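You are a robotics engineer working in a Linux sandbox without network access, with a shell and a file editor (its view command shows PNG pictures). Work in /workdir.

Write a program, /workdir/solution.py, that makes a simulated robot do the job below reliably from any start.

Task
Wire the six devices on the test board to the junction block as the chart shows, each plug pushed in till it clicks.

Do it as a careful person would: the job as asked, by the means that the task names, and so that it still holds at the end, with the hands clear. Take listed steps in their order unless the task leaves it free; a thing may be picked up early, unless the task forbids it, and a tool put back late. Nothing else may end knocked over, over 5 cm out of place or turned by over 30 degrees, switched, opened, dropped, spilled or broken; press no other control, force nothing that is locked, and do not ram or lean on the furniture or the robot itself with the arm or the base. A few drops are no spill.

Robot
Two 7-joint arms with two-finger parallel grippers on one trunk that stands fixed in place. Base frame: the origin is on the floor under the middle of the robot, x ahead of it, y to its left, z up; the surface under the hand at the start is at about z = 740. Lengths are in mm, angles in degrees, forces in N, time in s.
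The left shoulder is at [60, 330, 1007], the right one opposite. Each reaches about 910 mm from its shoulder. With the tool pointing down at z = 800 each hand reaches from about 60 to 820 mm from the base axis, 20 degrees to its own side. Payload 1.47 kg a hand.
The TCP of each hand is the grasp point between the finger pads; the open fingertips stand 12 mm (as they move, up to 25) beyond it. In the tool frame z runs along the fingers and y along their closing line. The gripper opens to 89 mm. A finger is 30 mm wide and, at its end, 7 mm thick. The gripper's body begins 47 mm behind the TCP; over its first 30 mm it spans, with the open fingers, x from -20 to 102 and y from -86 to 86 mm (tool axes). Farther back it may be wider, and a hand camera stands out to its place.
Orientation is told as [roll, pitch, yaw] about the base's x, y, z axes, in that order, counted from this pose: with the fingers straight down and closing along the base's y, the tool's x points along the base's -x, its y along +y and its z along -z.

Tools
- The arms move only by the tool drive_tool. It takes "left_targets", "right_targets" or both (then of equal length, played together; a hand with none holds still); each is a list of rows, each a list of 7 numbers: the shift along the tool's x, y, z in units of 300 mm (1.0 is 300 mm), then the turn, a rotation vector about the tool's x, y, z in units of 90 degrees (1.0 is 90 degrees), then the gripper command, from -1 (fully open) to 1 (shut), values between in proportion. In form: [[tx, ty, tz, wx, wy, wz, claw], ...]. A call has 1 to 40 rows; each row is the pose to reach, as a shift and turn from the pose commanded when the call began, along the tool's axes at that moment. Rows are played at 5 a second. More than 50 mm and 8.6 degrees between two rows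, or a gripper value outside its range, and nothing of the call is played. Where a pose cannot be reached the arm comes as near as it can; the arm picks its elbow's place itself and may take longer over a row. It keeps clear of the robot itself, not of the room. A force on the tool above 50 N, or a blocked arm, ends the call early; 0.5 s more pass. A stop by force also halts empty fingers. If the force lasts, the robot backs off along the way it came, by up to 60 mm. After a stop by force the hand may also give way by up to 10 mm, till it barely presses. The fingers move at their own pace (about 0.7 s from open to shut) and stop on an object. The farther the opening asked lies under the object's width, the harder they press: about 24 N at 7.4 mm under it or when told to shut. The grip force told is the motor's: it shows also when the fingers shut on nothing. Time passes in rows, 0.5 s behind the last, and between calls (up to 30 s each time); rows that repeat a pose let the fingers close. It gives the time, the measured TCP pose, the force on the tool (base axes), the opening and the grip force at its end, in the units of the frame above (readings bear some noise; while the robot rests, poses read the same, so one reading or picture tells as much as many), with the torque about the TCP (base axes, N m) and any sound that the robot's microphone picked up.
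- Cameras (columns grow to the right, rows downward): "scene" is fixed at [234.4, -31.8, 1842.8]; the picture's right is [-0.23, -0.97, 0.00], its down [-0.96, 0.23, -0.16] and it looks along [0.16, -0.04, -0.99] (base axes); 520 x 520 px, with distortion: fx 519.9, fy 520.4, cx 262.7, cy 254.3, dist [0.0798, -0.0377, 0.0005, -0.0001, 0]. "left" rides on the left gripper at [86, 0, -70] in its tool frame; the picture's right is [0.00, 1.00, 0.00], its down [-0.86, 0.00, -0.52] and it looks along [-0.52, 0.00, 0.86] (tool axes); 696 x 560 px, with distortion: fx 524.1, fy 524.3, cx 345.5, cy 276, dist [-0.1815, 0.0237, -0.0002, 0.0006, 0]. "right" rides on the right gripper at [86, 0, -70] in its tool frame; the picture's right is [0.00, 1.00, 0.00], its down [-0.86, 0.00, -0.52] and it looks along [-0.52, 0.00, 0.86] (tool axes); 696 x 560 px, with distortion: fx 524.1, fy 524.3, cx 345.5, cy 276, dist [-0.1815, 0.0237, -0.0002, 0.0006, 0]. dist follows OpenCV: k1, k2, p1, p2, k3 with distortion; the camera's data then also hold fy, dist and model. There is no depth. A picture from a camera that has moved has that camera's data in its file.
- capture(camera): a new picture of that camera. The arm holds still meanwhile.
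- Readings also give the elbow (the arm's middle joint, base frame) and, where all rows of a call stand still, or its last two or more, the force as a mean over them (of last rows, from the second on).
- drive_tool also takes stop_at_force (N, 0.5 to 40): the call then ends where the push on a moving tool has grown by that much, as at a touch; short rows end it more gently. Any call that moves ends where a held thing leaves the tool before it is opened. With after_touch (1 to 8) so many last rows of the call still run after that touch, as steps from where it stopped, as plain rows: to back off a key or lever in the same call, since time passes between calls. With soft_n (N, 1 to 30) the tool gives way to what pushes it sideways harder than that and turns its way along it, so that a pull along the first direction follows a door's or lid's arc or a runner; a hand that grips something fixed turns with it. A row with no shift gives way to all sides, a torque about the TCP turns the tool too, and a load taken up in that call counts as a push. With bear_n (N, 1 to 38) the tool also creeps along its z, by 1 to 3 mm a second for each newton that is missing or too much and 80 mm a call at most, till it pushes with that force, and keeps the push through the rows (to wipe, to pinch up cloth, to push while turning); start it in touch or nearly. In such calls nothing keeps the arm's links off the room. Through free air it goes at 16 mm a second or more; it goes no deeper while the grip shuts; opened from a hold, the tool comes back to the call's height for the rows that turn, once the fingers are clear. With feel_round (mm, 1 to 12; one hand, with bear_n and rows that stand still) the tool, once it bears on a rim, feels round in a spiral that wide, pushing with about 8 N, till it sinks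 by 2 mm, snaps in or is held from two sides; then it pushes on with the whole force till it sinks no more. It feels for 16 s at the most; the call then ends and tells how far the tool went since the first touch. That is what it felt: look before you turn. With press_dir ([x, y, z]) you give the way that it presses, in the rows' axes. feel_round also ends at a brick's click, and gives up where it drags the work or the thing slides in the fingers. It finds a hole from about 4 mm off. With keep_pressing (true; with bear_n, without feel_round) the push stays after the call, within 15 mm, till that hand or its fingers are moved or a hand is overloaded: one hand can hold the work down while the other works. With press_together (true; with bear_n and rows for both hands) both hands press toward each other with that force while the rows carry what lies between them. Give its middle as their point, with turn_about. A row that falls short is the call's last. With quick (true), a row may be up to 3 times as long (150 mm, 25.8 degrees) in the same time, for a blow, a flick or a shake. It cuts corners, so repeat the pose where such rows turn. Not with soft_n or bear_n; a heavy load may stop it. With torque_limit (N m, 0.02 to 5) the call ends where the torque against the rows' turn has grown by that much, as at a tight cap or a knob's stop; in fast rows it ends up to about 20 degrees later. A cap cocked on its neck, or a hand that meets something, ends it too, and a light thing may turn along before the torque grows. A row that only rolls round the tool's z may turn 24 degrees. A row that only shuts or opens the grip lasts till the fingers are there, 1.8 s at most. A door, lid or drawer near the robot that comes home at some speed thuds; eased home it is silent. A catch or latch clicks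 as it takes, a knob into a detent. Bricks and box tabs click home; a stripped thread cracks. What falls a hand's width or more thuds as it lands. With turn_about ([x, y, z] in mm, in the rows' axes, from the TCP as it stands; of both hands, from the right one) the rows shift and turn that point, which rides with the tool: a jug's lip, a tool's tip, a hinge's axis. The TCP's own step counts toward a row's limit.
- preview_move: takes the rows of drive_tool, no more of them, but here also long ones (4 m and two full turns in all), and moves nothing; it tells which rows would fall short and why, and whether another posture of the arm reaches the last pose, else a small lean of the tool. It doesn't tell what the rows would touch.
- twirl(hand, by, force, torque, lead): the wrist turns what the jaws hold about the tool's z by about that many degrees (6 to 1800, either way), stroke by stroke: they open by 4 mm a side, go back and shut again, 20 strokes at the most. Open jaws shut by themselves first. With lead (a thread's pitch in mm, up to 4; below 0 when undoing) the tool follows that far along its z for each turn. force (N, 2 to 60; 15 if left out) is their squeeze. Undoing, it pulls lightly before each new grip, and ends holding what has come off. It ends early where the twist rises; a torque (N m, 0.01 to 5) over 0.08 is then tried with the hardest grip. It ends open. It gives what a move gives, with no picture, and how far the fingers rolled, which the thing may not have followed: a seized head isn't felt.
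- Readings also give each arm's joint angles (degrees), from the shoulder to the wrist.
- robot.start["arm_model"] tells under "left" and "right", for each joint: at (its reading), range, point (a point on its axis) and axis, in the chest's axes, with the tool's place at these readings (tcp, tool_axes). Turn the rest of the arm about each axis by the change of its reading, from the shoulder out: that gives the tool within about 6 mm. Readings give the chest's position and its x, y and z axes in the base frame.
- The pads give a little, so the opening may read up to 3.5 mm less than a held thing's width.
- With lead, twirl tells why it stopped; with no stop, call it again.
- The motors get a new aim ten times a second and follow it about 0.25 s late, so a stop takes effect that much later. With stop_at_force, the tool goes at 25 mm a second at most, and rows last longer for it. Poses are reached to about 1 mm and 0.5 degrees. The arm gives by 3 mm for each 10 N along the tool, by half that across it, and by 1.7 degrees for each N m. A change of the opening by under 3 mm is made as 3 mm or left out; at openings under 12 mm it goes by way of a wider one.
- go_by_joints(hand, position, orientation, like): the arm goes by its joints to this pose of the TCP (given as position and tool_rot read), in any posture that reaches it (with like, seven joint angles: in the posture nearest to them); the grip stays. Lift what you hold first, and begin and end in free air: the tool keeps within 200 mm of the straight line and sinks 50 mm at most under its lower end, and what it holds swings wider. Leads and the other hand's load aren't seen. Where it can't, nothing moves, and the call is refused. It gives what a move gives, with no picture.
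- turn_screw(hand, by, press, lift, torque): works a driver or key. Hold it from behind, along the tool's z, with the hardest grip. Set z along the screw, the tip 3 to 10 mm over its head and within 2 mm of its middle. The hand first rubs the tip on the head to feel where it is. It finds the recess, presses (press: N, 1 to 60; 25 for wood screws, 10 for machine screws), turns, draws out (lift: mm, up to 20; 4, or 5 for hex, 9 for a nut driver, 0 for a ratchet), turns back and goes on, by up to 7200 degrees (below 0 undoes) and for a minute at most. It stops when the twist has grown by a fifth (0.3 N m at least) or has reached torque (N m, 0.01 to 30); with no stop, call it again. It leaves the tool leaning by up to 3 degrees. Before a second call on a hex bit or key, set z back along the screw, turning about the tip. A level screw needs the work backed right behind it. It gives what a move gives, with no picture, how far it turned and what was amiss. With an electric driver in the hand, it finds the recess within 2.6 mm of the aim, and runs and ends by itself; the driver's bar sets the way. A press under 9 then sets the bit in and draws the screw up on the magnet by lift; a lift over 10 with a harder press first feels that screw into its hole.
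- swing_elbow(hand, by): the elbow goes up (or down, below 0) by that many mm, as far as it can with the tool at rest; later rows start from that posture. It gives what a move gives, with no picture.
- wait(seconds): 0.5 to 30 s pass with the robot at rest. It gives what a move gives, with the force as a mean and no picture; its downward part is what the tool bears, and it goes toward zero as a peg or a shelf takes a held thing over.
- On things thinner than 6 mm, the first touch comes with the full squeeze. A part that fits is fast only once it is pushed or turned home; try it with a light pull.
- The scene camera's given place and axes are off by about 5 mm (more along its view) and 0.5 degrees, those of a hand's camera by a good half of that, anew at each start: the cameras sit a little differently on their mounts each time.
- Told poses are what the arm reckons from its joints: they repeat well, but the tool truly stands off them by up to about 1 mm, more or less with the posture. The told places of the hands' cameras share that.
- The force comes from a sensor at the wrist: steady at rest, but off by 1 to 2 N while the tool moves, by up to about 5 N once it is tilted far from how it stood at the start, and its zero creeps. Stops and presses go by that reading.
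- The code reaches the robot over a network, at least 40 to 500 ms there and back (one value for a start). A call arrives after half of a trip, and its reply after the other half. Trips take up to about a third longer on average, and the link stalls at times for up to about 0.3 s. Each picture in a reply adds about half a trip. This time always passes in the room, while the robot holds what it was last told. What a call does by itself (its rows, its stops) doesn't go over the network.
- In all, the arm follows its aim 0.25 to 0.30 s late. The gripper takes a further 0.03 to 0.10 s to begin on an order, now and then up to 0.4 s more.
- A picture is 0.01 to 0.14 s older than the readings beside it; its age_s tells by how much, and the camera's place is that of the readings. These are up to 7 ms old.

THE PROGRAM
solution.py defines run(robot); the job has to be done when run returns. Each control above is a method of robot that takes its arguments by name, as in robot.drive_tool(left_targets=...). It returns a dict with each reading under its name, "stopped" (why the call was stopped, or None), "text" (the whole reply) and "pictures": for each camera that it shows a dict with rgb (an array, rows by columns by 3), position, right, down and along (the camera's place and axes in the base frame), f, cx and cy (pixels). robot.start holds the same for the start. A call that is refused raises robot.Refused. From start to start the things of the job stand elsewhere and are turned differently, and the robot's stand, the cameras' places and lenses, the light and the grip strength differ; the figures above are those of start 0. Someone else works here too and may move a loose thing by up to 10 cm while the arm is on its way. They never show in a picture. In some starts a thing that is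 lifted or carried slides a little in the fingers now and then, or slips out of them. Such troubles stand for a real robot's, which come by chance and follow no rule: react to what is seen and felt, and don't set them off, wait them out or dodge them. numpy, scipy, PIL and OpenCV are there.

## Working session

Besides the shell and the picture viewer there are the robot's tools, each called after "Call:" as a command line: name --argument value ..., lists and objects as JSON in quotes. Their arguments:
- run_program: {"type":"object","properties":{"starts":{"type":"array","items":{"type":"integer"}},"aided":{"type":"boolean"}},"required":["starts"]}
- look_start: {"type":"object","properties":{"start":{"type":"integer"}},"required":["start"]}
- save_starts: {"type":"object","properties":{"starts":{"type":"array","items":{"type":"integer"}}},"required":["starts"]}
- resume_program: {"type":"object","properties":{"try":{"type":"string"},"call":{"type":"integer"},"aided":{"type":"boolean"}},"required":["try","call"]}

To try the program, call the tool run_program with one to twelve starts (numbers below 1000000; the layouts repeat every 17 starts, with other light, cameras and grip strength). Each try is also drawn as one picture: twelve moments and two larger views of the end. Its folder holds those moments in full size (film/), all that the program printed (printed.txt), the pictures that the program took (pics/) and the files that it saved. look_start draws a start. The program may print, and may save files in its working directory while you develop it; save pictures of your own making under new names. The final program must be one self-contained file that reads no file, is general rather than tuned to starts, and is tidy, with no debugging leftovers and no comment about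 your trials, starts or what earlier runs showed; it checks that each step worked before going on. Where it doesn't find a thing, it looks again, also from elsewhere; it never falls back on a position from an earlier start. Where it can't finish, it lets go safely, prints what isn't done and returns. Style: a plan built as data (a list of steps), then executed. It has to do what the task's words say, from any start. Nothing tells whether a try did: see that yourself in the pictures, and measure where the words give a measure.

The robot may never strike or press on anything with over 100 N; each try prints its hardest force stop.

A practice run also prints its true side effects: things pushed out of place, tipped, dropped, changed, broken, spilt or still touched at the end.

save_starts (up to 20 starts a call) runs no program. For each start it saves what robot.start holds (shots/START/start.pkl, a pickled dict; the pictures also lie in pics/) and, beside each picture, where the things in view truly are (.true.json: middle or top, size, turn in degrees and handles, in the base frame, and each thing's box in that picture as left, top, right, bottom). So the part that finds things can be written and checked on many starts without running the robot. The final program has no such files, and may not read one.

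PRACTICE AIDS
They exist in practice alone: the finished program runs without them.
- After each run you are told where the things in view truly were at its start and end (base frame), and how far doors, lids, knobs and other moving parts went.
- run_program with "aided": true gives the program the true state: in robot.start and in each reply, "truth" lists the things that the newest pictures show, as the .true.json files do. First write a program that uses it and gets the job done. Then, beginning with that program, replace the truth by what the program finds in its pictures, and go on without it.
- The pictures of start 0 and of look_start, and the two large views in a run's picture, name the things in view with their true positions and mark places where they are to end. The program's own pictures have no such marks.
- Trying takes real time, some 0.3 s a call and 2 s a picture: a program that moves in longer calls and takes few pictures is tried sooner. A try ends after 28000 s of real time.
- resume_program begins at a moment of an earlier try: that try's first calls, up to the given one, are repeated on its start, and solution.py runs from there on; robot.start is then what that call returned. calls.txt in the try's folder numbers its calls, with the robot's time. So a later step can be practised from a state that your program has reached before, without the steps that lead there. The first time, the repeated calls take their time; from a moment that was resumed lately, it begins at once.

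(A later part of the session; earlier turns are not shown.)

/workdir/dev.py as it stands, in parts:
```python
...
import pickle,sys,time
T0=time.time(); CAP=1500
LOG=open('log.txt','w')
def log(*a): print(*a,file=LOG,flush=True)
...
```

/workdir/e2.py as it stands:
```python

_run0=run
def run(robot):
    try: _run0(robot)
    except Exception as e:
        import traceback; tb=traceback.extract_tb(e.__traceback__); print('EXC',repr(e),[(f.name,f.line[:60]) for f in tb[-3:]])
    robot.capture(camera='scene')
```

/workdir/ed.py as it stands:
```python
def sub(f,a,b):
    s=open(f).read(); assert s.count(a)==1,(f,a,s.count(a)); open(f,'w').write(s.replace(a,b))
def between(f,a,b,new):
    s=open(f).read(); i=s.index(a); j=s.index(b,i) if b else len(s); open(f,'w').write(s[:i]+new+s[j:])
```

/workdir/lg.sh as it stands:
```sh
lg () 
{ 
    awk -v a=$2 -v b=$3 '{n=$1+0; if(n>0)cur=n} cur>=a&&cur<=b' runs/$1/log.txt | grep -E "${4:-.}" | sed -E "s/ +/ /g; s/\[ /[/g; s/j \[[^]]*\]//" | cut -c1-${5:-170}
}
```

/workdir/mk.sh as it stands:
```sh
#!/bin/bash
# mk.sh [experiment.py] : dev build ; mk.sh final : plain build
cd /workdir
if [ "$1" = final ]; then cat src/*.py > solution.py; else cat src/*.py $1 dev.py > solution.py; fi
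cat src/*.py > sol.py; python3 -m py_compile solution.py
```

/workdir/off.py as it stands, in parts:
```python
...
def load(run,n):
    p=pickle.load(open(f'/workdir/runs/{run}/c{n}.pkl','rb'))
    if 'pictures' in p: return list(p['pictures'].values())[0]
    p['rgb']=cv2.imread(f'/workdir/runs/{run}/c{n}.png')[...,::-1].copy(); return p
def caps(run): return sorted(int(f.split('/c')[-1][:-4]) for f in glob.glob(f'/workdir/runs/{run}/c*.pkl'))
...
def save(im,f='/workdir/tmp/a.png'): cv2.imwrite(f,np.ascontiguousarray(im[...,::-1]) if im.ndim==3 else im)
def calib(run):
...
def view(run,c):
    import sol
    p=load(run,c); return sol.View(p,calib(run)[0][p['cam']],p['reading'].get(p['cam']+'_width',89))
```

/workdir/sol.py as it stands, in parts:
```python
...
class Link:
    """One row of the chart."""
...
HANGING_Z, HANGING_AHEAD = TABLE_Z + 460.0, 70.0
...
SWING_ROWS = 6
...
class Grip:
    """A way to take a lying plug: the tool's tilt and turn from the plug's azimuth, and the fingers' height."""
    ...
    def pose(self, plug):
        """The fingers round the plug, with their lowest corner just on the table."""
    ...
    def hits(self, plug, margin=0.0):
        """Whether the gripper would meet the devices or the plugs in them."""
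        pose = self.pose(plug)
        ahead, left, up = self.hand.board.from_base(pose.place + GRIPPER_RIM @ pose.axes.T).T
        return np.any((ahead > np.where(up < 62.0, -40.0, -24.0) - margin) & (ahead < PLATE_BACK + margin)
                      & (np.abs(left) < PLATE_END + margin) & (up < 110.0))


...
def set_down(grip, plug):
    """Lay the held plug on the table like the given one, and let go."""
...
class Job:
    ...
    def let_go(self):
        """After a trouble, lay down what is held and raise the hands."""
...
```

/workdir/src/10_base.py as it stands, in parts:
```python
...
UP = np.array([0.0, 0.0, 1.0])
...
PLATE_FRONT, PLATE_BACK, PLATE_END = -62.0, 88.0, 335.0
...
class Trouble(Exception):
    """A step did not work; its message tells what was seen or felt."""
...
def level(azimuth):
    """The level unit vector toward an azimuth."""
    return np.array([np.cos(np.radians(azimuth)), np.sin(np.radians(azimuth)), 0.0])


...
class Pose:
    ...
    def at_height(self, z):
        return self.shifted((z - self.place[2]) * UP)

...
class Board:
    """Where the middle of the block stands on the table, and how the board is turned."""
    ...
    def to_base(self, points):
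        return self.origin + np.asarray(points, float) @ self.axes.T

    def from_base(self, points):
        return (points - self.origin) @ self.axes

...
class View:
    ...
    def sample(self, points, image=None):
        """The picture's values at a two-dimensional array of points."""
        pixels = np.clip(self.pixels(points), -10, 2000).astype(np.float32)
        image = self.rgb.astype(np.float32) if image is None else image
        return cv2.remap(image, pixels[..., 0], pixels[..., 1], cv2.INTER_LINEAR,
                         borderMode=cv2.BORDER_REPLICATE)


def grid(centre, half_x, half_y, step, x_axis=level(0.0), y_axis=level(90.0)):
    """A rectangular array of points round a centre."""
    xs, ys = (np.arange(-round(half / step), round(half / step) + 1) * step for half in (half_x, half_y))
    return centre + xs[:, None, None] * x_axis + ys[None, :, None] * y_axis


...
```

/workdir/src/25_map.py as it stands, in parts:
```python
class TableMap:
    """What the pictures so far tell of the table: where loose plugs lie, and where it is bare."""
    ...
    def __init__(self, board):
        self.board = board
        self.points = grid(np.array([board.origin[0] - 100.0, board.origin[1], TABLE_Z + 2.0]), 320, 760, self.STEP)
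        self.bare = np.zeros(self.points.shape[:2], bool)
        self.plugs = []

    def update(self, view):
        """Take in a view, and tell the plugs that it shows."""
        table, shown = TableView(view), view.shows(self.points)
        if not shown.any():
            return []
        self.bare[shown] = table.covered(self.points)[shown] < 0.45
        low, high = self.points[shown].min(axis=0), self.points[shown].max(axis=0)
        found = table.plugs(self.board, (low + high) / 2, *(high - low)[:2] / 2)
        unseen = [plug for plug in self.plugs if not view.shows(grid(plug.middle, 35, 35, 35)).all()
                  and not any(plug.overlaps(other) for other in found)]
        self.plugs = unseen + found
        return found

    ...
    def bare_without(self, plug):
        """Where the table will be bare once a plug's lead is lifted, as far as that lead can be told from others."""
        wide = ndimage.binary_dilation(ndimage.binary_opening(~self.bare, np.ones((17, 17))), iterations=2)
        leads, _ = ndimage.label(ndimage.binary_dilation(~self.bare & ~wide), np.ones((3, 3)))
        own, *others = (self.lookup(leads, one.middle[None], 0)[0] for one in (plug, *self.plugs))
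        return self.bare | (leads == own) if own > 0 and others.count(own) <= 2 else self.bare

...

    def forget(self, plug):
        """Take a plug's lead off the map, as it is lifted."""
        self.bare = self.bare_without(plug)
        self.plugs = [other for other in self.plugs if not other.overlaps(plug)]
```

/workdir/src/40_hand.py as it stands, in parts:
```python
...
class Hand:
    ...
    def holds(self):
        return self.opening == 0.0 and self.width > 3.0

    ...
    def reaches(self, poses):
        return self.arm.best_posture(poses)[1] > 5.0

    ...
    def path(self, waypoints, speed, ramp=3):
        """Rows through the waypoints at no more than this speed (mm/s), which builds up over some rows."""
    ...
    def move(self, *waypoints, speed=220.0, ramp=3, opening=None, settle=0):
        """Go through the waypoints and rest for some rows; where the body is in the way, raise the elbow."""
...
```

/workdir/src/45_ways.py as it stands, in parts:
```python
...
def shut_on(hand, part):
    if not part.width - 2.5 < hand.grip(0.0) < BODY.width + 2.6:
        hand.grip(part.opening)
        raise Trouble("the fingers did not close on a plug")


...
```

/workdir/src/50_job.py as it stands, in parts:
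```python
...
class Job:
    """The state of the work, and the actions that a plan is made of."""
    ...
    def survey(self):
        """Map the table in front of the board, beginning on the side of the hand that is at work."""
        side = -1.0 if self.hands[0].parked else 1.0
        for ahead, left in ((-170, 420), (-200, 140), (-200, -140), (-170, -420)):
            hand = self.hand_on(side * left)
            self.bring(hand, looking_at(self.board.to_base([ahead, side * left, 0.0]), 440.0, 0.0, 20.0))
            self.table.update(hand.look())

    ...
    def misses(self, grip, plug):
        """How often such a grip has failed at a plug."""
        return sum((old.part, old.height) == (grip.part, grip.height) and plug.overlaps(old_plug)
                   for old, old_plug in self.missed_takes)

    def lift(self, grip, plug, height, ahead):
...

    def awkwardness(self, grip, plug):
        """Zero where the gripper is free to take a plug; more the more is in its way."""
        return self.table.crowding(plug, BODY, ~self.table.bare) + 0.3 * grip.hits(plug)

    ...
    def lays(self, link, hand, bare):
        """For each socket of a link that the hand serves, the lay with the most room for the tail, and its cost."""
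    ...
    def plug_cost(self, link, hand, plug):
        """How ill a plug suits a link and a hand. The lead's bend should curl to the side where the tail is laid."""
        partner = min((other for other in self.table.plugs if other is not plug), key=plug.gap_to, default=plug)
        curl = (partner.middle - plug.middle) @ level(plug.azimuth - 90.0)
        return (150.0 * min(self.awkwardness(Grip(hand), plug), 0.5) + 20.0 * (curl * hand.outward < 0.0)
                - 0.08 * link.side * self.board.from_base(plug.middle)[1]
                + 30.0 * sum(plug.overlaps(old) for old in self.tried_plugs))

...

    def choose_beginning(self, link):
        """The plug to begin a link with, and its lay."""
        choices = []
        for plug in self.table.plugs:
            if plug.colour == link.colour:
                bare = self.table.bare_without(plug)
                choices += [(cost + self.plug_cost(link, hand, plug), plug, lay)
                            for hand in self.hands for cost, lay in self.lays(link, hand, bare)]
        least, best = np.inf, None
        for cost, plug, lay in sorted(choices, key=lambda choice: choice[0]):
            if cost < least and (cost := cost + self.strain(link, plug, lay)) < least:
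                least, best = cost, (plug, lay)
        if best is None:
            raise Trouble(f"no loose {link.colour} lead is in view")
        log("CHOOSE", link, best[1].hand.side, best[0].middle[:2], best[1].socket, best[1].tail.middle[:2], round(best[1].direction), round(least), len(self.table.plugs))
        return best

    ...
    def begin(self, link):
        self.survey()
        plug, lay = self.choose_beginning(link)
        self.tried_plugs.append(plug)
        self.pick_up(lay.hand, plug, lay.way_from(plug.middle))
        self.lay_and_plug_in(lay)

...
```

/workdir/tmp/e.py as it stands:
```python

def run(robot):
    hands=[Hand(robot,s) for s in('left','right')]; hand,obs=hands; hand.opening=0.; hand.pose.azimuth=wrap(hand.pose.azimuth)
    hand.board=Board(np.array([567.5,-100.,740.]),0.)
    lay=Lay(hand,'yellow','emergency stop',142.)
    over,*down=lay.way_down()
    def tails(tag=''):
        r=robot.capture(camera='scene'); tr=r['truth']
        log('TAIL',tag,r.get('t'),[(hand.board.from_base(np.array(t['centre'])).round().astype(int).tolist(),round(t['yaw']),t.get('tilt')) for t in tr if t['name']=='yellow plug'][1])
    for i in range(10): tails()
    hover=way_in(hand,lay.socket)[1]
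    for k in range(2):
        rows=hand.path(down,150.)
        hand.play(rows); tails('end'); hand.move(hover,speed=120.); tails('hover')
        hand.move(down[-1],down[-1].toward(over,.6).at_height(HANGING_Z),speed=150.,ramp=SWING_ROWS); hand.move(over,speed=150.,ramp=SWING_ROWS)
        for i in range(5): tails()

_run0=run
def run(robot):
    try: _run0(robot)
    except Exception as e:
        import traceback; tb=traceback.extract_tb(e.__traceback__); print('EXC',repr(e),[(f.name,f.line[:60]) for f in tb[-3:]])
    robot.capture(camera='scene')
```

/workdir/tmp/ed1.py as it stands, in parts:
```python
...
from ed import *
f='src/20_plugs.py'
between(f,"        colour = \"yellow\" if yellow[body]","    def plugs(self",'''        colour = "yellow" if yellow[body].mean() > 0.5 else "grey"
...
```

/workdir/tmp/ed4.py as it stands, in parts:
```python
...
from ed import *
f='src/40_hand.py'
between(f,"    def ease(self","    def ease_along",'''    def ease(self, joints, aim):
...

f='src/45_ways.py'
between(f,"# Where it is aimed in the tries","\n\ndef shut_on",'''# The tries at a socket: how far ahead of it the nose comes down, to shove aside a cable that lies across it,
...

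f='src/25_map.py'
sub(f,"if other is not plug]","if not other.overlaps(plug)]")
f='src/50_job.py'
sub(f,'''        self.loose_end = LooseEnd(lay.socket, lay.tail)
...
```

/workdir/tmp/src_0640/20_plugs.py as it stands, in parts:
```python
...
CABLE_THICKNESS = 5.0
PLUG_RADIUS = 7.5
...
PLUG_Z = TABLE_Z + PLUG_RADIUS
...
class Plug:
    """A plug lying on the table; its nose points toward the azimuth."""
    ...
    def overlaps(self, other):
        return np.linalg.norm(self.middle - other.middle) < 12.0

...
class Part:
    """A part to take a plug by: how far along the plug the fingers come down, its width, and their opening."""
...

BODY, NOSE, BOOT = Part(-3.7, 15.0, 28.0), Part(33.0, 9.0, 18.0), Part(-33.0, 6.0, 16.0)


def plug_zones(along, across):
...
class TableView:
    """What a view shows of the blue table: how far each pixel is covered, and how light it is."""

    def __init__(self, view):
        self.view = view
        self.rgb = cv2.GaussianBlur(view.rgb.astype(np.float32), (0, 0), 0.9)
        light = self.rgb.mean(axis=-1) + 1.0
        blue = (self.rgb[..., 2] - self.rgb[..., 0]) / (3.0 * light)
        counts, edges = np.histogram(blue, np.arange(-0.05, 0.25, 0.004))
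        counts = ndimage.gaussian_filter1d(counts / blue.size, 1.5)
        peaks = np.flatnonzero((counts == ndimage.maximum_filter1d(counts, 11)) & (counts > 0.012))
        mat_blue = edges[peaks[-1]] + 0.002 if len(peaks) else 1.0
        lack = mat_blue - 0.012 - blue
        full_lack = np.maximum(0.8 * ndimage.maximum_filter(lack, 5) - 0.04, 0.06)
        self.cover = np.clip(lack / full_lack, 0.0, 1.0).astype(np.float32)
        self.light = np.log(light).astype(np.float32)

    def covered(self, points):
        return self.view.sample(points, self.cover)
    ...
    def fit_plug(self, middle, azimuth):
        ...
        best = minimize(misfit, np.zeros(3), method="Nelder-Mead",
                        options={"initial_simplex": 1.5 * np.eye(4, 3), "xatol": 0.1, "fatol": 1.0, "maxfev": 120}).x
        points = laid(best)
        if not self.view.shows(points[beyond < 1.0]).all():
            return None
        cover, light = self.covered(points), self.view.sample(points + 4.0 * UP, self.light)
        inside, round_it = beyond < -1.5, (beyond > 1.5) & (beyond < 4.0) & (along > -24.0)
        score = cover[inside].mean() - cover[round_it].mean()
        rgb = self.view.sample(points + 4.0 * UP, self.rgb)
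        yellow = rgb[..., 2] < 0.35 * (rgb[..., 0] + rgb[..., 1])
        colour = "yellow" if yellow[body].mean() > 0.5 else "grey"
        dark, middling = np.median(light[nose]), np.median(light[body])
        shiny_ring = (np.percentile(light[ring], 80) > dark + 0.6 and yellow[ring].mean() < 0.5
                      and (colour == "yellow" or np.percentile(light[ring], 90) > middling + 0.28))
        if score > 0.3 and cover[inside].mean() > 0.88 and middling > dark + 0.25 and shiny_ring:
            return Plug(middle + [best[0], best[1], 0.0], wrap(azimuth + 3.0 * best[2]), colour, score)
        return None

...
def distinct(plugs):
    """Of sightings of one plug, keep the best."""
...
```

```bash
cd /workdir; export OMP_NUM_THREADS=1; cat > tmp/ed5.py <<'EOF'
import sys; sys.path.insert(0,'.')
from ed import *
f='src/20_plugs.py'
sub(f,"BODY, NOSE, BOOT = Part(-3.7, 15.0, 28.0), Part(33.0, 9.0, 18.0), Part(-33.0, 6.0, 16.0)\n","BODY, NOSE, BOOT = Part(-3.7, 15.0, 28.0), Part(33.0, 9.0, 18.0), Part(-33.0, 6.0, 16.0)\nCABLE = Part(0.0, CABLE_THICKNESS, 24.0)\n")
sub(f,"""        self.rgb = cv2.GaussianBlur(view.rgb.astype(np.float32), (0, 0), 0.9)
        light = self.rgb.mean(axis=-1) + 1.0
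        blue = (self.rgb[..., 2] - self.rgb[..., 0]) / (3.0 * light)
""","""        rgb = cv2.GaussianBlur(view.rgb.astype(np.float32), (0, 0), 0.9)
        light = rgb.mean(axis=-1) + 1.0
        blue = (rgb[..., 2] - rgb[..., 0]) / (3.0 * light)
""")
sub(f,"""        self.light = np.log(light).astype(np.float32)
""","""        self.light = np.log(light).astype(np.float32)
        self.yellow = np.float32(rgb[..., 2] < 0.35 * (rgb[..., 0] + rgb[..., 1]))
""")
sub(f,"""        rgb = self.view.sample(points + 4.0 * UP, self.rgb)
        yellow = rgb[..., 2] < 0.35 * (rgb[..., 0] + rgb[..., 1])
""","""        yellow = self.view.sample(points + 4.0 * UP, self.yellow)
""")
sub(f,"how far each pixel is covered, and how light it is.","how far each pixel is covered, how light it is and whether yellow.")
f='src/25_map.py'
sub(f,"        self.bare = np.zeros(self.points.shape[:2], bool)\n","        self.bare, self.yellow = np.zeros((2, *self.points.shape[:2]), bool)\n")
sub(f,"        low, high = self.points[shown]","        self.yellow[shown] = view.sample(self.points, table.yellow)[shown] > 0.3\n        low, high = self.points[shown]")
sub(f,"    def forget(self",'''    def cable_stretches(self, colour):
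        """Straight stretches of cable with room for the fingers, each told like a plug; those far from the board first."""
        ahead = self.board.from_base(self.points)[..., 0]
        coloured = ndimage.binary_dilation(self.yellow, iterations=2) == (colour == "yellow")
        cable, taken = np.float32(~self.bare & coloured), np.float32(~self.bare)
        offsets, stretches = grid(np.zeros(3), 32, 32, self.STEP), []
        for azimuth in np.arange(0.0, 180.0, 10.0):
            along, across = np.abs(offsets @ level(azimuth)), np.abs(offsets @ level(azimuth + 90.0))
            line, sides = (along < 20.0) & (across < 1.5), (along < 20.0) & (across > 7.0) & (across < 22.0)
            score = cv2.filter2D(cable, -1, line / line.sum()) - 5.0 * cv2.filter2D(taken, -1, sides / sides.sum())
            stretches += [Plug(np.append(self.points[i, j, :2], PLUG_Z), azimuth, colour, score[i, j] - ahead[i, j] / 500)
                          for i, j in np.argwhere((score > 0.8) & (ahead < PLATE_FRONT - 30.0))]
        return distinct(stretches)

    def forget(self''')
f='src/50_job.py'
sub(f,'''    def awkwardness(self''','''    def draw_out(self, colour):
        """Lift a loose lead by its cable and drag it along the table, to bring its plugs into the open."""
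        for stretch, hand, turn in product(self.table.cable_stretches(colour), self.hands, (180.0, 0.0)):
            grip = Grip(hand, CABLE, 0.0, turn)
            left = np.clip(self.board.from_base(stretch.middle)[1], -150.0, 150.0)
            start, end = (self.board.to_base([-180.0, left + hand.outward * way, PLUG_RADIUS]) for way in (-30.0, 300.0))
            place = replace(stretch, middle=end)
            way = [grip.pose(stretch).at_height(HANGING_Z), replace(grip.pose(place), place=start).at_height(HANGING_Z),
                   grip.way(place)[0]]
            if not (self.misses(grip, stretch) or grip.hits(stretch)) and hand.reaches(grip.way(stretch) + way):
                log("DRAW", hand.side, stretch.middle[:2], stretch.azimuth, end[:2])
                self.lift(grip, stretch, 50.0, way)
                hand.move(*way, speed=120.0, ramp=SWING_ROWS)
                set_down(grip, place)
                return
        raise Trouble(f"no loose {colour} lead is in view")

    def awkwardness(self''')
between(f,"    def choose_beginning(","        least, best",'''    def loose_plugs(self, colour):
        """The plugs of a colour on the table, but for those that have failed twice."""
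        return [plug for plug in self.table.plugs
                if plug.colour == colour and sum(plug.overlaps(old) for old in self.tried_plugs) < 2]

    def choose_beginning(self, link):
        """The plug to begin a link with, and its lay."""
        choices = []
        for plug in self.loose_plugs(link.colour):
            bare = self.table.bare_without(plug)
            choices += [(cost + self.plug_cost(link, hand, plug), plug, lay)
                        for hand in self.hands for cost, lay in self.lays(link, hand, bare)]
''')
sub(f,'''raise Trouble(f"no loose {link.colour} lead is in view")''','''raise Trouble(f"no {link.colour} plug lies ready")''')
sub(f,'''        self.survey()
        plug, lay = self.choose''','''        self.survey()
        if not self.loose_plugs(link.colour):
            self.draw_out(link.colour)
            self.survey()
        plug, lay = self.choose''')
EOF
python3 tmp/ed5.py; ./mk.sh e2.py; cat > t34.py <<'EOF'
from off import *; import sol; from sol import *; import sys,time
sol.log=print
class R:
    class Refused(Exception): pass
out=[]
for a in sys.argv[1:]:
    run,c0=a.split(':')
    R.start=pickle.load(open(f'shots/{int(run.split("start")[1])%17}/start.pkl','rb'))
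    job=Job(R); m,b=calib(run); job.board=b; job.table=TableMap(b)
    for h in job.hands: h.board=b; h.move=lambda *a,**k:None
    for c in [c for c in caps(run) if c>int(c0) and pickle.load(open(f'runs/{run}/c{c}.pkl','rb'))['who'].startswith('survey')][:4]: job.table.update(view(run,c))
    job.lift=lambda *a:None; sol.set_down=lambda *a:None
    im=np.dstack([job.table.bare*200]*3).astype(np.uint8); px=lambda p:tuple(int(x) for x in ((p-job.table.points[0,0])[1::-1]/2))
    for col,rgb in(('grey',(255,0,0)),('yellow',(0,150,0))):
        t=time.time(); S=job.table.cable_stretches(col); print(len(S),round(time.time()-t,1),end=' ')
        for q in S: cv2.line(im,px(q.middle-6*level(q.azimuth+90)),px(q.middle+6*level(q.azimuth+90)),rgb,1)
        try: job.draw_out(col)
        except Trouble as e: print(e)
    out.append(im[::-1,::-1][80:])
save(np.vstack([np.hstack(out[i:i+2]) for i in range(0,len(out),2)]))
EOF
python3 t34.py 020_start37:127 020_start31:556 020_start29:248 020_start30:0 | head -20
```

```text
49 0.4 DRAW right [ 324.44 -181.  ] 90.0 [ 388.94 -451.2 ]
25 0.4 DRAW left [326.44 431.  ] 0.0 [387.95 448.8 ]
28 0.4 DRAW right [ 335.91 -301.38] 70.0 [ 389.04 -599.83]
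0 0.4 no loose yellow lead is in view
35 0.4 DRAW right [ 416.57 -209.98] 120.0 [ 388.81 -450.08]
12 0.4 DRAW left [306.57 140.02] 160.0 [388.35 440.06]
83 0.5 DRAW left [ 252.03 -120.53] 80.0 [338.45 179.34]
53 0.5 DRAW left [274.03 293.47] 100.0 [338.7  349.73]
```

View /workdir/tmp/a.png

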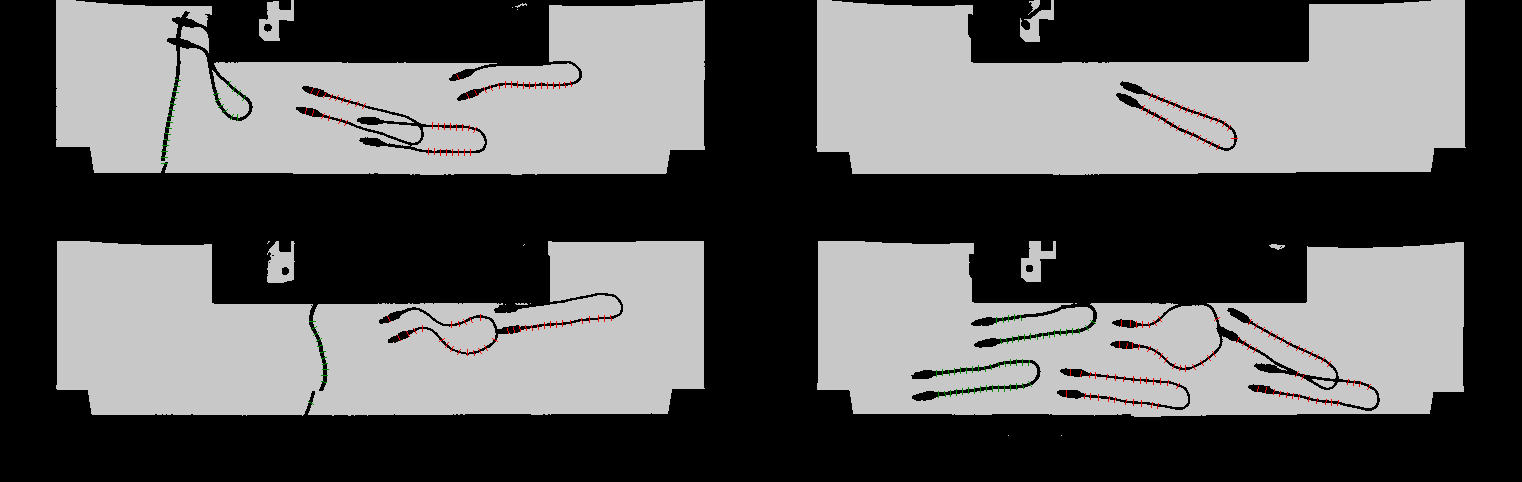

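```bash
cd /workdir; export OMP_NUM_THREADS=1; cat > mkjob.py <<'EOF'
# mkjob.py run : prints code that rebuilds a calibrated Job for resume experiments
from off import *; import sys
m,b=calib(sys.argv[1])
print(f'''
def ready_job(robot):
    job=Job(robot); job.board=Board(np.array({b.origin.tolist()}),{float(b.yaw)}); job.table=TableMap(job.board)
    for h,m in zip(job.hands,{[m['left'].tolist(),m['right'].tolist()]}): h.board=job.board; h.mount_error=np.array(m)
    job.links={{l.device:l for l in [Link('emergency stop','yellow','port 2'),Link('light barrier','grey','port 4'),Link('tag scanner','grey','port 1'),Link('gate switch','yellow','port 3'),Link('vacuum switch','grey','port 6'),Link('signal lamp','grey','port 5')]}}
    return job
''')
EOF
cat > e8.py <<'EOF'

def run(robot):
    job=ready_job(robot); out=[]
    for col in ('grey','yellow','grey',None):
        job.survey(); out.append((job.table.bare*200).astype(np.uint8)[::-1,::-1][80:]); log('PLUGS',len(job.table.plugs))
        cv2.imwrite('maps.png',np.vstack(out))
        if col:
            try: job.draw_out(col)
            except Trouble as e: log('TROUBLE',e); job.let_go()
EOF
(python3 mkjob.py 020_start30; cat e8.py e2.py) > tmp/e.py; ./mk.sh tmp/e.py; grep -n "read_chart" runs/020_start30/log.txt | cut -c1-40
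```

```text
26:26 read_chart<carry_out capture left
```

Call:
resume_program --try "020_start30" --call 26 --aided true

```text
start 30: the program ran to its end; ended at 221 s after 83 calls; force stops 0; side effects: none; picture: runs/021_start30/film.png
truly, at the start (base frame, mm): yellow lead middle [306.0, 201.0, 743.0]; yellow plug middle [269.0, 330.0, 747.0], turned 7.0 degrees; yellow plug middle [311.0, 335.0, 747.0], turned -174.0 degrees; grey lead middle [280.0, -105.0, 743.0]; grey plug middle [277.0, 30.0, 747.0], turned 172.0 degrees; grey plug middle [319.0, 24.0, 747.0], turned 170.0 degrees; grey lead middle [279.0, -483.0, 744.0]; grey plug middle [285.0, -347.0, 747.0], turned -12.0 degrees; grey plug middle [326.0, -358.0, 748.0], turned -36.0 degrees; yellow lead middle [416.0, 79.0, 743.0]; yellow plug middle [374.0, 207.0, 747.0], turned 10.0 degrees; yellow plug middle [416.0, 214.0, 747.0], turned -171.0 degrees; grey lead middle [391.0, -193.0, 743.0]; grey plug middle [372.0, -73.0, 747.0], turned 175.0 degrees; grey plug middle [414.0, -76.0, 747.0], turned -5.0 degrees; grey lead middle [344.0, -409.0, 743.0]
truly, at the end (base frame, mm): yellow lead middle [338.0, 234.0, 748.0]; yellow plug middle [327.0, 389.0, 748.0], turned -10.0 degrees; yellow plug middle [252.0, 100.0, 748.0], turned -18.0 degrees; grey lead middle [305.0, 109.0, 757.0]; grey plug middle [360.0, 167.0, 748.0], turned 39.0 degrees; grey plug middle [385.0, -35.0, 747.0], turned 23.0 degrees; grey lead middle [345.0, -539.0, 745.0]; grey plug middle [335.0, -414.0, 748.0], turned -171.0 degrees; grey plug middle [357.0, -404.0, 748.0], turned -174.0 degrees; yellow lead middle [416.0, 79.0, 743.0]; yellow plug middle [374.0, 207.0, 748.0], turned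 9.0 degrees; yellow plug middle [416.0, 213.0, 748.0], turned -172.0 degrees; grey lead middle [391.0, -193.0, 743.0]; grey plug middle [372.0, -73.0, 747.0], turned 175.0 degrees; grey plug middle [414.0, -76.0, 747.0], turned -5.0 degrees; grey lead middle [342.0, -408.0, 743.0]
```

```bash
cd /workdir; . ./lg.sh; lg 021_start30 0 100 "DRAW|TROUB|PLUGS|shut_on|touch|draw_out" 120 | head -30
```

```text
PLUGS 12
DRAW left [252. -120.5] 80.0 [338.4 179.3]
14 touch<take L t73/72 [252.2 -120.4 765.4] [0 0 80] F [0.2 -0.5 0.5] w 23.6  ["stopped in row 12 (left hand): the force
16 grip<shut_on L t75/75 [252. -120.5 766.1] [0 0 80] F [-0.1 -0.4 0.2] w 3.6  
18 draw_out<run L t85/97 [339.6 149.4 921.3] [0 0 80] F [0.1 -0.2 -0.2] w 3.2  
19 draw_out<run L t86/100 [339.3 178.3 894.5] [0 0 80] F [-0.1 -0.1 0. ] w 2.9  
20 set_down<draw_out L t88/105 [339.7 178.3 789.9] [0 0 80] F [-0.2 -0.7 0.7] w 2.9  
21 touch<set_down L t91/112 [340.3 178. 770.2] [0 0 80] F [0.4 -0.1 1.7] w 2.9  ["stopped in row 12 (left hand): the for
22 set_down<draw_out L t93/117 [339.6 179.3 770.5] [0 0 80] F [-0.3 -0.3 0.7] w 2.9  
PLUGS 12
DRAW left [274. 291.5] 90.0 [338.7 349.7]
39 touch<take L t126/162 [274.3 291.3 765.1] [0 0 90] F [0.1 -0.5 1.1] w 23.6  ["stopped in row 12 (left hand): the forc
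41 grip<shut_on L t129/165 [274.2 291.3 765.1] [0 0 90] F [0.1 -0.1 0.3] w 3.2  
43 draw_out<run L t139/191 [337.7 184.7 1048.2] [0 0 90] F [0. -0.5 0.3] w 3.2  
44 draw_out<run L t142/199 [338.4 350. 894.9] [0 0 90] F [-0.3 -0.4 0. ] w 3.2  
45 set_down<draw_out L t144/203 [338.1 350.3 790.2] [0 0 90] F [-0.1 -0.1 0.4] w 3.2  
46 touch<set_down L t147/211 [338.4 349.7 764.9] [0 0 90] F [0.1 0.1 1.2] w 3.2  ["stopped in row 14 (left hand): the fo
47 set_down<draw_out L t148/214 [338.2 349.5 765.8] [0 0 90] F [-0.3 0.1 0.6] w 3.2  
PLUGS 11
DRAW right [256. -482.5] 90.0 [337.4 -550.3]
62 touch<take R t181/253 [256.2 -482.6 765.6] [0 0 90] F [-0.2 -0.1 1.1] w 23.6  ["stopped in row 12 (right hand): the f
64 grip<shut_on R t182/256 [256.3 -482.7 766.6] [0 0 90] F [0.3 -0.6 0.9] w 3.6  
66 draw_out<run R t193/279 [337.2 -385.4 1047.4] [0 0 90] F [0.5 0.5 -0.2] w 3.6  
67 draw_out<run R t196/288 [337.7 -549.9 895.7] [0 0 90] F [0. -0.2 0.1] w 3.6  
68 set_down<draw_out R t198/294 [337.5 -549. 790. ] [0 0 90] F [-0.1 0.3 0.5] w 3.2  
69 touch<set_down R t201/302 [338.2 -549.7 769.6] [0 0 90] F [-0.3 0.7 2.3] w 3.2  ["stopped in row 12 (right hand): the
70 set_down<draw_out R t201/304 [338.1 -549.7 769.8] [0 0 90] F [0. 0. 1.] w 3.2  
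PLUGS 12
```

View /workdir/runs/021_start30/maps.png

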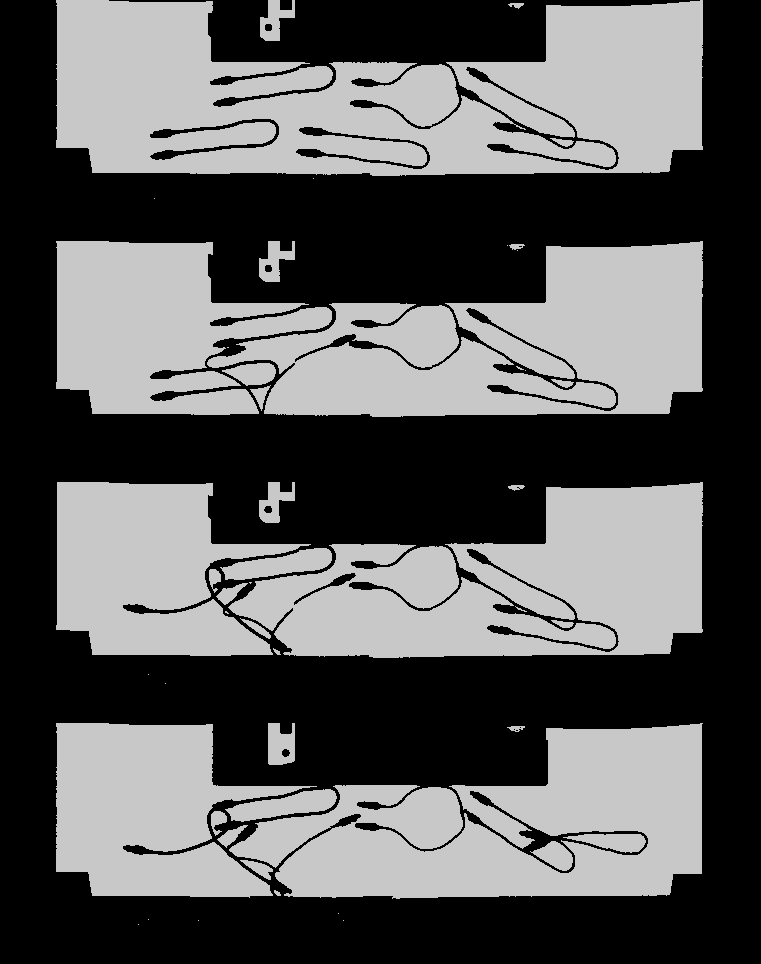

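```bash
cd /workdir; export OMP_NUM_THREADS=1; python3 - <<'EOF'
from ed import *
sub('src/45_ways.py',"part.width - 2.5 <","part.width - 3.5 <")
sub('src/40_hand.py',"self.width > 3.0","self.width > 1.5")
sub('dev.py',"CAP=1500","CAP=2200")
EOF
./mk.sh e2.py
```

```text
(no output)
```

Call:
run_program --starts '[34,38,40,49,44,45,36,43]' --aided true

```text
start 34: the program ran to its end; ended at 1033 s after 550 calls; force stops 0; side effects: none; picture: runs/022_start34/film.png
truly, at the start (base frame, mm): yellow lead middle [425.0, 204.0, 744.0]; yellow plug middle [433.0, 334.0, 747.0], turned -10.0 degrees; yellow plug middle [475.0, 327.0, 747.0], turned 170.0 degrees; grey lead middle [343.0, -214.0, 744.0]; grey plug middle [319.0, -84.0, 747.0], turned 8.0 degrees; grey plug middle [343.0, -81.0, 747.0], turned 4.0 degrees; grey lead middle [356.0, -508.0, 743.0]; grey plug middle [343.0, -374.0, 747.0], turned 176.0 degrees; grey plug middle [385.0, -377.0, 747.0], turned 176.0 degrees; yellow lead middle [367.0, 134.0, 743.0]; yellow plug middle [417.0, 259.0, 747.0], turned -26.0 degrees; yellow plug middle [453.0, 237.0, 747.0], turned 148.0 degrees; grey lead middle [399.0, -210.0, 744.0]; grey plug middle [456.0, -89.0, 747.0], turned -29.0 degrees; grey plug middle [484.0, -107.0, 747.0], turned -34.0 degrees; grey lead middle [498.0, -522.0, 743.0]
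truly, at the end (base frame, mm): yellow lead middle [601.0, 26.0, 830.0]; yellow plug middle [569.0, -99.0, 795.0], turned 26.0 degrees; yellow plug middle [560.0, 140.0, 809.0], turned -97.0 degrees; grey lead middle [572.0, -54.0, 834.0]; grey plug middle [560.0, 65.0, 805.0], turned 75.0 degrees; grey plug middle [567.0, -167.0, 795.0], turned -145.0 degrees; grey lead middle [544.0, -357.0, 806.0]; grey plug middle [568.0, -201.0, 795.0], turned 24.0 degrees; grey plug middle [560.0, -440.0, 799.0], turned -41.0 degrees; yellow lead middle [624.0, -227.0, 870.0]; yellow plug middle [568.0, -133.0, 795.0], turned 51.0 degrees; yellow plug middle [559.0, -299.0, 801.0], turned -39.0 degrees; grey lead middle [551.0, 23.0, 837.0]; grey plug middle [560.0, 2.0, 811.0], turned 46.0 degrees; grey plug middle [568.0, -65.0, 795.0], turned -113.0 degrees; grey lead middle [624.0, -297.0, 837.0]
wire the tag scanner: the grey plug is not where it should be
wire the light barrier: the fingers did not come down on the table
wire the light barrier: the grey plug is not where it should be
All six devices are wired.

start 38: the program ran to its end; ended at 1025 s after 536 calls; force stops 0; side effects: none; picture: runs/022_start38/film.png
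truly, at the start (base frame, mm): yellow lead middle [441.0, 249.0, 743.0]; yellow plug middle [398.0, 376.0, 747.0], turned 10.0 degrees; yellow plug middle [440.0, 383.0, 747.0], turned -171.0 degrees; grey lead middle [457.0, -12.0, 743.0]; grey plug middle [371.0, 91.0, 747.0], turned -149.0 degrees; grey plug middle [407.0, 113.0, 747.0], turned -150.0 degrees; grey lead middle [430.0, -320.0, 746.0]; grey plug middle [388.0, -194.0, 747.0], turned -161.0 degrees; grey plug middle [412.0, -190.0, 748.0], turned -156.0 degrees; yellow lead middle [540.0, 374.0, 743.0]; yellow plug middle [597.0, 475.0, 747.0], turned -13.0 degrees; yellow plug middle [638.0, 465.0, 747.0], turned 166.0 degrees; grey lead middle [511.0, -58.0, 745.0]; grey plug middle [501.0, 66.0, 747.0], turned -179.0 degrees; grey plug middle [543.0, 66.0, 747.0], turned 180.0 degrees; grey lead middle [461.0, -291.0, 745.0]
truly, at the end (base frame, mm): yellow lead middle [658.0, 224.0, 871.0]; yellow plug middle [609.0, 340.0, 809.0], turned 37.0 degrees; yellow plug middle [618.0, 101.0, 795.0], turned -19.0 degrees; grey lead middle [695.0, -105.0, 838.0]; grey plug middle [610.0, -165.0, 799.0], turned 42.0 degrees; grey plug middle [617.0, -34.0, 795.0], turned -13.0 degrees; grey lead middle [627.0, 151.0, 832.0]; grey plug middle [618.0, 33.0, 795.0], turned 117.0 degrees; grey plug middle [610.0, 266.0, 805.0], turned 8.0 degrees; yellow lead middle [663.0, -2.0, 879.0]; yellow plug middle [619.0, 68.0, 795.0], turned 30.0 degrees; yellow plug middle [610.0, -100.0, 801.0], turned 167.0 degrees; grey lead middle [619.0, 197.0, 805.0]; grey plug middle [610.0, 200.0, 809.0], turned 42.0 degrees; grey plug middle [618.0, 135.0, 795.0], turned -131.0 degrees; grey lead middle [601.0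, -166.0, 821.0]
wire the tag scanner: the grey plug is not where it should be
wire the light barrier: the grey plug is not where it should be
All six devices are wired.

start 40: the program ran to its end; ended at 846 s after 457 calls; force stops 0; side effects: none; picture: runs/022_start40/film.png
truly, at the start (base frame, mm): yellow lead middle [251.0, 175.0, 743.0]; yellow plug middle [272.0, 307.0, 747.0], turned -19.0 degrees; yellow plug middle [312.0, 294.0, 747.0], turned -19.0 degrees; grey lead middle [324.0, -135.0, 743.0]; grey plug middle [286.0, -7.0, 747.0], turned -172.0 degrees; grey plug middle [327.0, -1.0, 747.0], turned -174.0 degrees; grey lead middle [346.0, -336.0, 743.0]; grey plug middle [290.0, -215.0, 747.0], turned -164.0 degrees; grey plug middle [330.0, -203.0, 747.0], turned -165.0 degrees; yellow lead middle [424.0, 237.0, 743.0]; yellow plug middle [404.0, 345.0, 747.0], turned 32.0 degrees; yellow plug middle [405.0, 371.0, 747.0], turned 51.0 degrees; grey lead middle [404.0, -80.0, 743.0]; grey plug middle [406.0, 51.0, 747.0], turned 177.0 degrees; grey plug middle [447.0, 49.0, 747.0], turned -1.0 degrees; grey lead middle [420.0, -320.0, 744.0]
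truly, at the end (base frame, mm): yellow lead middle [555.0, 175.0, 879.0]; yellow plug middle [510.0, 291.0, 810.0], turned 37.0 degrees; yellow plug middle [519.0, 52.0, 795.0], turned -80.0 degrees; grey lead middle [526.0, -140.0, 820.0]; grey plug middle [518.0, -51.0, 795.0], turned 15.0 degrees; grey plug middle [510.0, -290.0, 799.0], turned -171.0 degrees; grey lead middle [534.0, -115.0, 828.0]; grey plug middle [518.0, -85.0, 795.0], turned 30.0 degrees; grey plug middle [510.0, -215.0, 799.0], turned -180.0 degrees; yellow lead middle [558.0, -60.0, 855.0]; yellow plug middle [518.0, 17.0, 795.0], turned 17.0 degrees; yellow plug middle [510.0, -150.0, 801.0], turned -105.0 degrees; grey lead middle [595.0, 131.0, 838.0]; grey plug middle [518.0, 85.0, 795.0], turned 17.0 degrees; grey plug middle [510.0, 150.0, 810.0], turned -44.0 degrees; grey lead middle [550.0, 88.0, 875.0]
All six devices are wired.

start 49: the program ran to its end; ended at 864 s after 497 calls; force stops 0; side effects: none; picture: runs/022_start49/film.png
truly, at the start (base frame, mm): yellow lead middle [251.0, 214.0, 743.0]; yellow plug middle [271.0, 347.0, 747.0], turned -18.0 degrees; yellow plug middle [311.0, 334.0, 747.0], turned -18.0 degrees; grey lead middle [265.0, -59.0, 743.0]; grey plug middle [288.0, 73.0, 747.0], turned -16.0 degrees; grey plug middle [328.0, 59.0, 747.0], turned -18.0 degrees; grey lead middle [327.0, -345.0, 743.0]; grey plug middle [273.0, -223.0, 747.0], turned -165.0 degrees; grey plug middle [314.0, -211.0, 747.0], turned 28.0 degrees; yellow lead middle [381.0, 179.0, 743.0]; yellow plug middle [365.0, 273.0, 747.0], turned 10.0 degrees; yellow plug middle [407.0, 279.0, 747.0], turned -171.0 degrees; grey lead middle [363.0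, -18.0, 743.0]; grey plug middle [390.0, 113.0, 748.0], turned 151.0 degrees; grey plug middle [430.0, 98.0, 747.0], turned 156.0 degrees; grey lead middle [344.0, -364.0, 746.0]
truly, at the end (base frame, mm): yellow lead middle [573.0, -61.0, 852.0]; yellow plug middle [510.0, -150.0, 801.0], turned 165.0 degrees; yellow plug middle [518.0, 17.0, 795.0], turned 154.0 degrees; grey lead middle [528.0, 93.0, 836.0]; grey plug middle [517.0, -17.0, 795.0], turned 9.0 degrees; grey plug middle [509.0, 215.0, 805.0], turned -103.0 degrees; grey lead middle [585.0, -156.0, 865.0]; grey plug middle [518.0, -85.0, 795.0], turned 31.0 degrees; grey plug middle [510.0, -215.0, 800.0], turned -21.0 degrees; yellow lead middle [562.0, 159.0, 841.0]; yellow plug middle [509.0, 290.0, 810.0], turned 25.0 degrees; yellow plug middle [518.0, 51.0, 795.0], turned -2.0 degrees; grey lead middle [597.0, 118.0, 858.0]; grey plug middle [517.0, 85.0, 795.0], turned 13.0 degrees; grey plug middle [509.0, 150.0, 809.0], turned -43.0 degrees; grey lead middle [563.0, -173.0, 860.0]
wire the gate switch: the right hand did not arrive (out of reach)
wire the tag scanner: the left hand did not arrive (stopped in row 5 (left hand): the held thing left the tool; the commanded pose is now the measured one)
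wire the light barrier: the grey plug is not where it should be
All six devices are wired.

start 44: the program ran to its end; ended at 895 s after 425 calls; force stops 0; side effects: none; picture: runs/022_start44/film.png
truly, at the start (base frame, mm): yellow lead middle [390.0, 229.0, 743.0]; yellow plug middle [364.0, 361.0, 747.0], turned 4.0 degrees; yellow plug middle [406.0, 363.0, 747.0], turned -178.0 degrees; grey lead middle [299.0, -146.0, 743.0]; grey plug middle [294.0, -12.0, 747.0], turned 173.0 degrees; grey plug middle [335.0, -17.0, 747.0], turned 171.0 degrees; grey lead middle [271.0, -458.0, 743.0]; grey plug middle [284.0, -324.0, 747.0], turned 165.0 degrees; grey plug middle [324.0, -334.0, 747.0], turned 165.0 degrees; yellow lead middle [432.0, 228.0, 744.0]; yellow plug middle [472.0, 356.0, 747.0], turned -26.0 degrees; yellow plug middle [511.0, 337.0, 747.0], turned -26.0 degrees; grey lead middle [400.0, -142.0, 743.0]; grey plug middle [400.0, -7.0, 747.0], turned 171.0 degrees; grey plug middle [442.0, -14.0, 747.0], turned 169.0 degrees; grey lead middle [424.0, -408.0, 743.0]
truly, at the end (base frame, mm): yellow lead middle [573.0, 67.0, 823.0]; yellow plug middle [518.0, -49.0, 795.0], turned 16.0 degrees; yellow plug middle [510.0, 190.0, 810.0], turned -105.0 degrees; grey lead middle [594.0, -266.0, 850.0]; grey plug middle [510.0, -314.0, 799.0], turned -10.0 degrees; grey plug middle [518.0, -185.0, 795.0], turned -30.0 degrees; grey lead middle [509.0, -304.0, 806.0]; grey plug middle [518.0, -151.0, 796.0], turned 24.0 degrees; grey plug middle [510.0, -390.0, 800.0], turned -37.0 degrees; yellow lead middle [576.0, -163.0, 865.0]; yellow plug middle [518.0, -83.0, 795.0], turned 13.0 degrees; yellow plug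 middle [510.0, -250.0, 801.0], turned 166.0 degrees; grey lead middle [589.0, 21.0, 826.0]; grey plug middle [518.0, -15.0, 795.0], turned 7.0 degrees; grey plug middle [509.0, 50.0, 809.0], turned -137.0 degrees; grey lead middle [562.0, -3.0, 858.0]
wire the vacuum switch: the right hand did not arrive (stopped in row 5 (right hand): the held thing left the tool; the commanded pose is now the measured one)
All six devices are wired.

start 45: the program ran to its end; ended at 851 s after 458 calls; force stops 0; side effects: none; picture: runs/022_start45/film.png
truly, at the start (base frame, mm): yellow lead middle [420.0, 148.0, 743.0]; yellow plug middle [335.0, 252.0, 747.0], turned 32.0 degrees; yellow plug middle [371.0, 273.0, 747.0], turned -150.0 degrees; grey lead middle [351.0, -241.0, 743.0]; grey plug middle [318.0, -111.0, 747.0], turned -175.0 degrees; grey plug middle [360.0, -107.0, 747.0], turned -177.0 degrees; grey lead middle [368.0, -552.0, 745.0]; grey plug middle [317.0, -425.0, 748.0], turned -43.0 degrees; grey plug middle [375.0, -431.0, 747.0], turned 166.0 degrees; yellow lead middle [451.0, 150.0, 747.0]; yellow plug middle [525.0, 234.0, 747.0], turned -35.0 degrees; yellow plug middle [555.0, 245.0, 747.0], turned 162.0 degrees; grey lead middle [475.0, -154.0, 743.0]; grey plug middle [421.0, -43.0, 747.0], turned -145.0 degrees; grey plug middle [455.0, -19.0, 747.0], turned 37.0 degrees; grey lead middle [453.0, -462.0, 743.0]
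truly, at the end (base frame, mm): yellow lead middle [616.0, 24.0, 866.0]; yellow plug middle [560.0, 140.0, 809.0], turned 25.0 degrees; yellow plug middle [568.0, -98.0, 795.0], turned -62.0 degrees; grey lead middle [578.0, -68.0, 843.0]; grey plug middle [567.0, -167.0, 795.0], turned 11.0 degrees; grey plug middle [560.0, 65.0, 805.0], turned -143.0 degrees; grey lead middle [605.0, -319.0, 845.0]; grey plug middle [568.0, -201.0, 795.0], turned 88.0 degrees; grey plug middle [560.0, -440.0, 799.0], turned 158.0 degrees; yellow lead middle [623.0, -205.0, 857.0]; yellow plug middle [568.0, -133.0, 795.0], turned 31.0 degrees; yellow plug middle [560.0, -300.0, 801.0], turned 167.0 degrees; grey lead middle [629.0, -43.0, 812.0]; grey plug middle [568.0, -65.0, 795.0], turned 16.0 degrees; grey plug middle [560.0, 0.0, 809.0], turned -128.0 degrees; grey lead middle [635.0, -309.0, 856.0]
wire the light barrier: the grey plug is not where it should be
All six devices are wired.

start 36: the program ran to its end; ended at 951 s after 497 calls; force stops 0; side effects: none; picture: runs/022_start36/film.png
truly, at the start (base frame, mm): yellow lead middle [383.0, 189.0, 743.0]; yellow plug middle [389.0, 323.0, 747.0], turned 163.0 degrees; yellow plug middle [430.0, 314.0, 747.0], turned 168.0 degrees; grey lead middle [291.0, -202.0, 741.0]; grey plug middle [320.0, -70.0, 747.0], turned -22.0 degrees; grey plug middle [359.0, -86.0, 747.0], turned -22.0 degrees; grey lead middle [368.0, -491.0, 743.0]; grey plug middle [338.0, -361.0, 747.0], turned -176.0 degrees; grey plug middle [380.0, -358.0, 747.0], turned -177.0 degrees; yellow lead middle [385.0, 47.0, 743.0]; yellow plug middle [429.0, 173.0, 747.0], turned 158.0 degrees; yellow plug middle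 [464.0, 155.0, 747.0], turned 151.0 degrees; grey lead middle [382.0, -166.0, 743.0]; grey plug middle [418.0, -37.0, 747.0], turned 155.0 degrees; grey plug middle [456.0, -54.0, 747.0], turned 153.0 degrees; grey lead middle [430.0, -515.0, 743.0]
truly, at the end (base frame, mm): yellow lead middle [616.0, 23.0, 859.0]; yellow plug middle [560.0, 140.0, 809.0], turned 25.0 degrees; yellow plug middle [568.0, -99.0, 795.0], turned -80.0 degrees; grey lead middle [567.0, -54.0, 839.0]; grey plug middle [568.0, -167.0, 795.0], turned 35.0 degrees; grey plug middle [560.0, 65.0, 805.0], turned -103.0 degrees; grey lead middle [631.0, -318.0, 860.0]; grey plug middle [567.0, -235.0, 795.0], turned 20.0 degrees; grey plug middle [559.0, -364.0, 800.0], turned -41.0 degrees; yellow lead middle [621.0, -226.0, 873.0]; yellow plug middle [567.0, -133.0, 795.0], turned 59.0 degrees; yellow plug middle [559.0, -300.0, 801.0], turned -35.0 degrees; grey lead middle [628.0, -43.0, 820.0]; grey plug middle [567.0, -65.0, 795.0], turned 16.0 degrees; grey plug middle [559.0, 0.0, 809.0], turned -158.0 degrees; grey lead middle [614.0, -324.0, 853.0]
wire the vacuum switch: the grey plug is not where it should be
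wire the light barrier: the grey plug is not where it should be
All six devices are wired.

start 43: the program ran to its end; ended at 914 s after 426 calls; force stops 0; side effects: none; picture: runs/022_start43/film.png
truly, at the start (base frame, mm): yellow lead middle [544.0, 290.0, 743.0]; yellow plug middle [470.0, 402.0, 747.0], turned 25.0 degrees; yellow plug middle [509.0, 419.0, 747.0], turned -156.0 degrees; grey lead middle [450.0, -150.0, 743.0]; grey plug middle [435.0, -17.0, 747.0], turned 177.0 degrees; grey plug middle [477.0, -19.0, 747.0], turned 175.0 degrees; grey lead middle [479.0, -419.0, 743.0]; grey plug middle [429.0, -295.0, 747.0], turned -167.0 degrees; grey plug middle [469.0, -285.0, 747.0], turned -168.0 degrees; yellow lead middle [573.0, 120.0, 743.0]; yellow plug middle [529.0, 229.0, 747.0], turned 39.0 degrees; yellow plug middle [562.0, 255.0, 747.0], turned 34.0 degrees; grey lead middle [579.0, -131.0, 743.0]; grey plug middle [554.0, -11.0, 747.0], turned -157.0 degrees; grey plug middle [568.0, 7.0, 748.0], turned 168.0 degrees; grey lead middle [577.0, -395.0, 743.0]
truly, at the end (base frame, mm): yellow lead middle [735.0, 123.0, 852.0]; yellow plug middle [668.0, 1.0, 795.0], turned 28.0 degrees; yellow plug middle [660.0, 240.0, 809.0], turned -15.0 degrees; grey lead middle [733.0, -210.0, 861.0]; grey plug middle [668.0, -135.0, 795.0], turned 24.0 degrees; grey plug middle [659.0, -264.0, 799.0], turned -37.0 degrees; grey lead middle [659.0, -253.0, 806.0]; grey plug middle [668.0, -101.0, 795.0], turned 21.0 degrees; grey plug middle [659.0, -339.0, 799.0], turned -22.0 degrees; yellow lead middle [719.0, -104.0, 874.0]; yellow plug middle [667.0, -33.0, 795.0], turned 28.0 degrees; yellow plug middle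 [660.0, -200.0, 801.0], turned -171.0 degrees; grey lead middle [677.0, 56.0, 887.0]; grey plug middle [660.0, 165.0, 805.0], turned 25.0 degrees; grey plug middle [667.0, -67.0, 795.0], turned -151.0 degrees; grey lead middle [741.0, 70.0, 852.0]
All six devices are wired.
```

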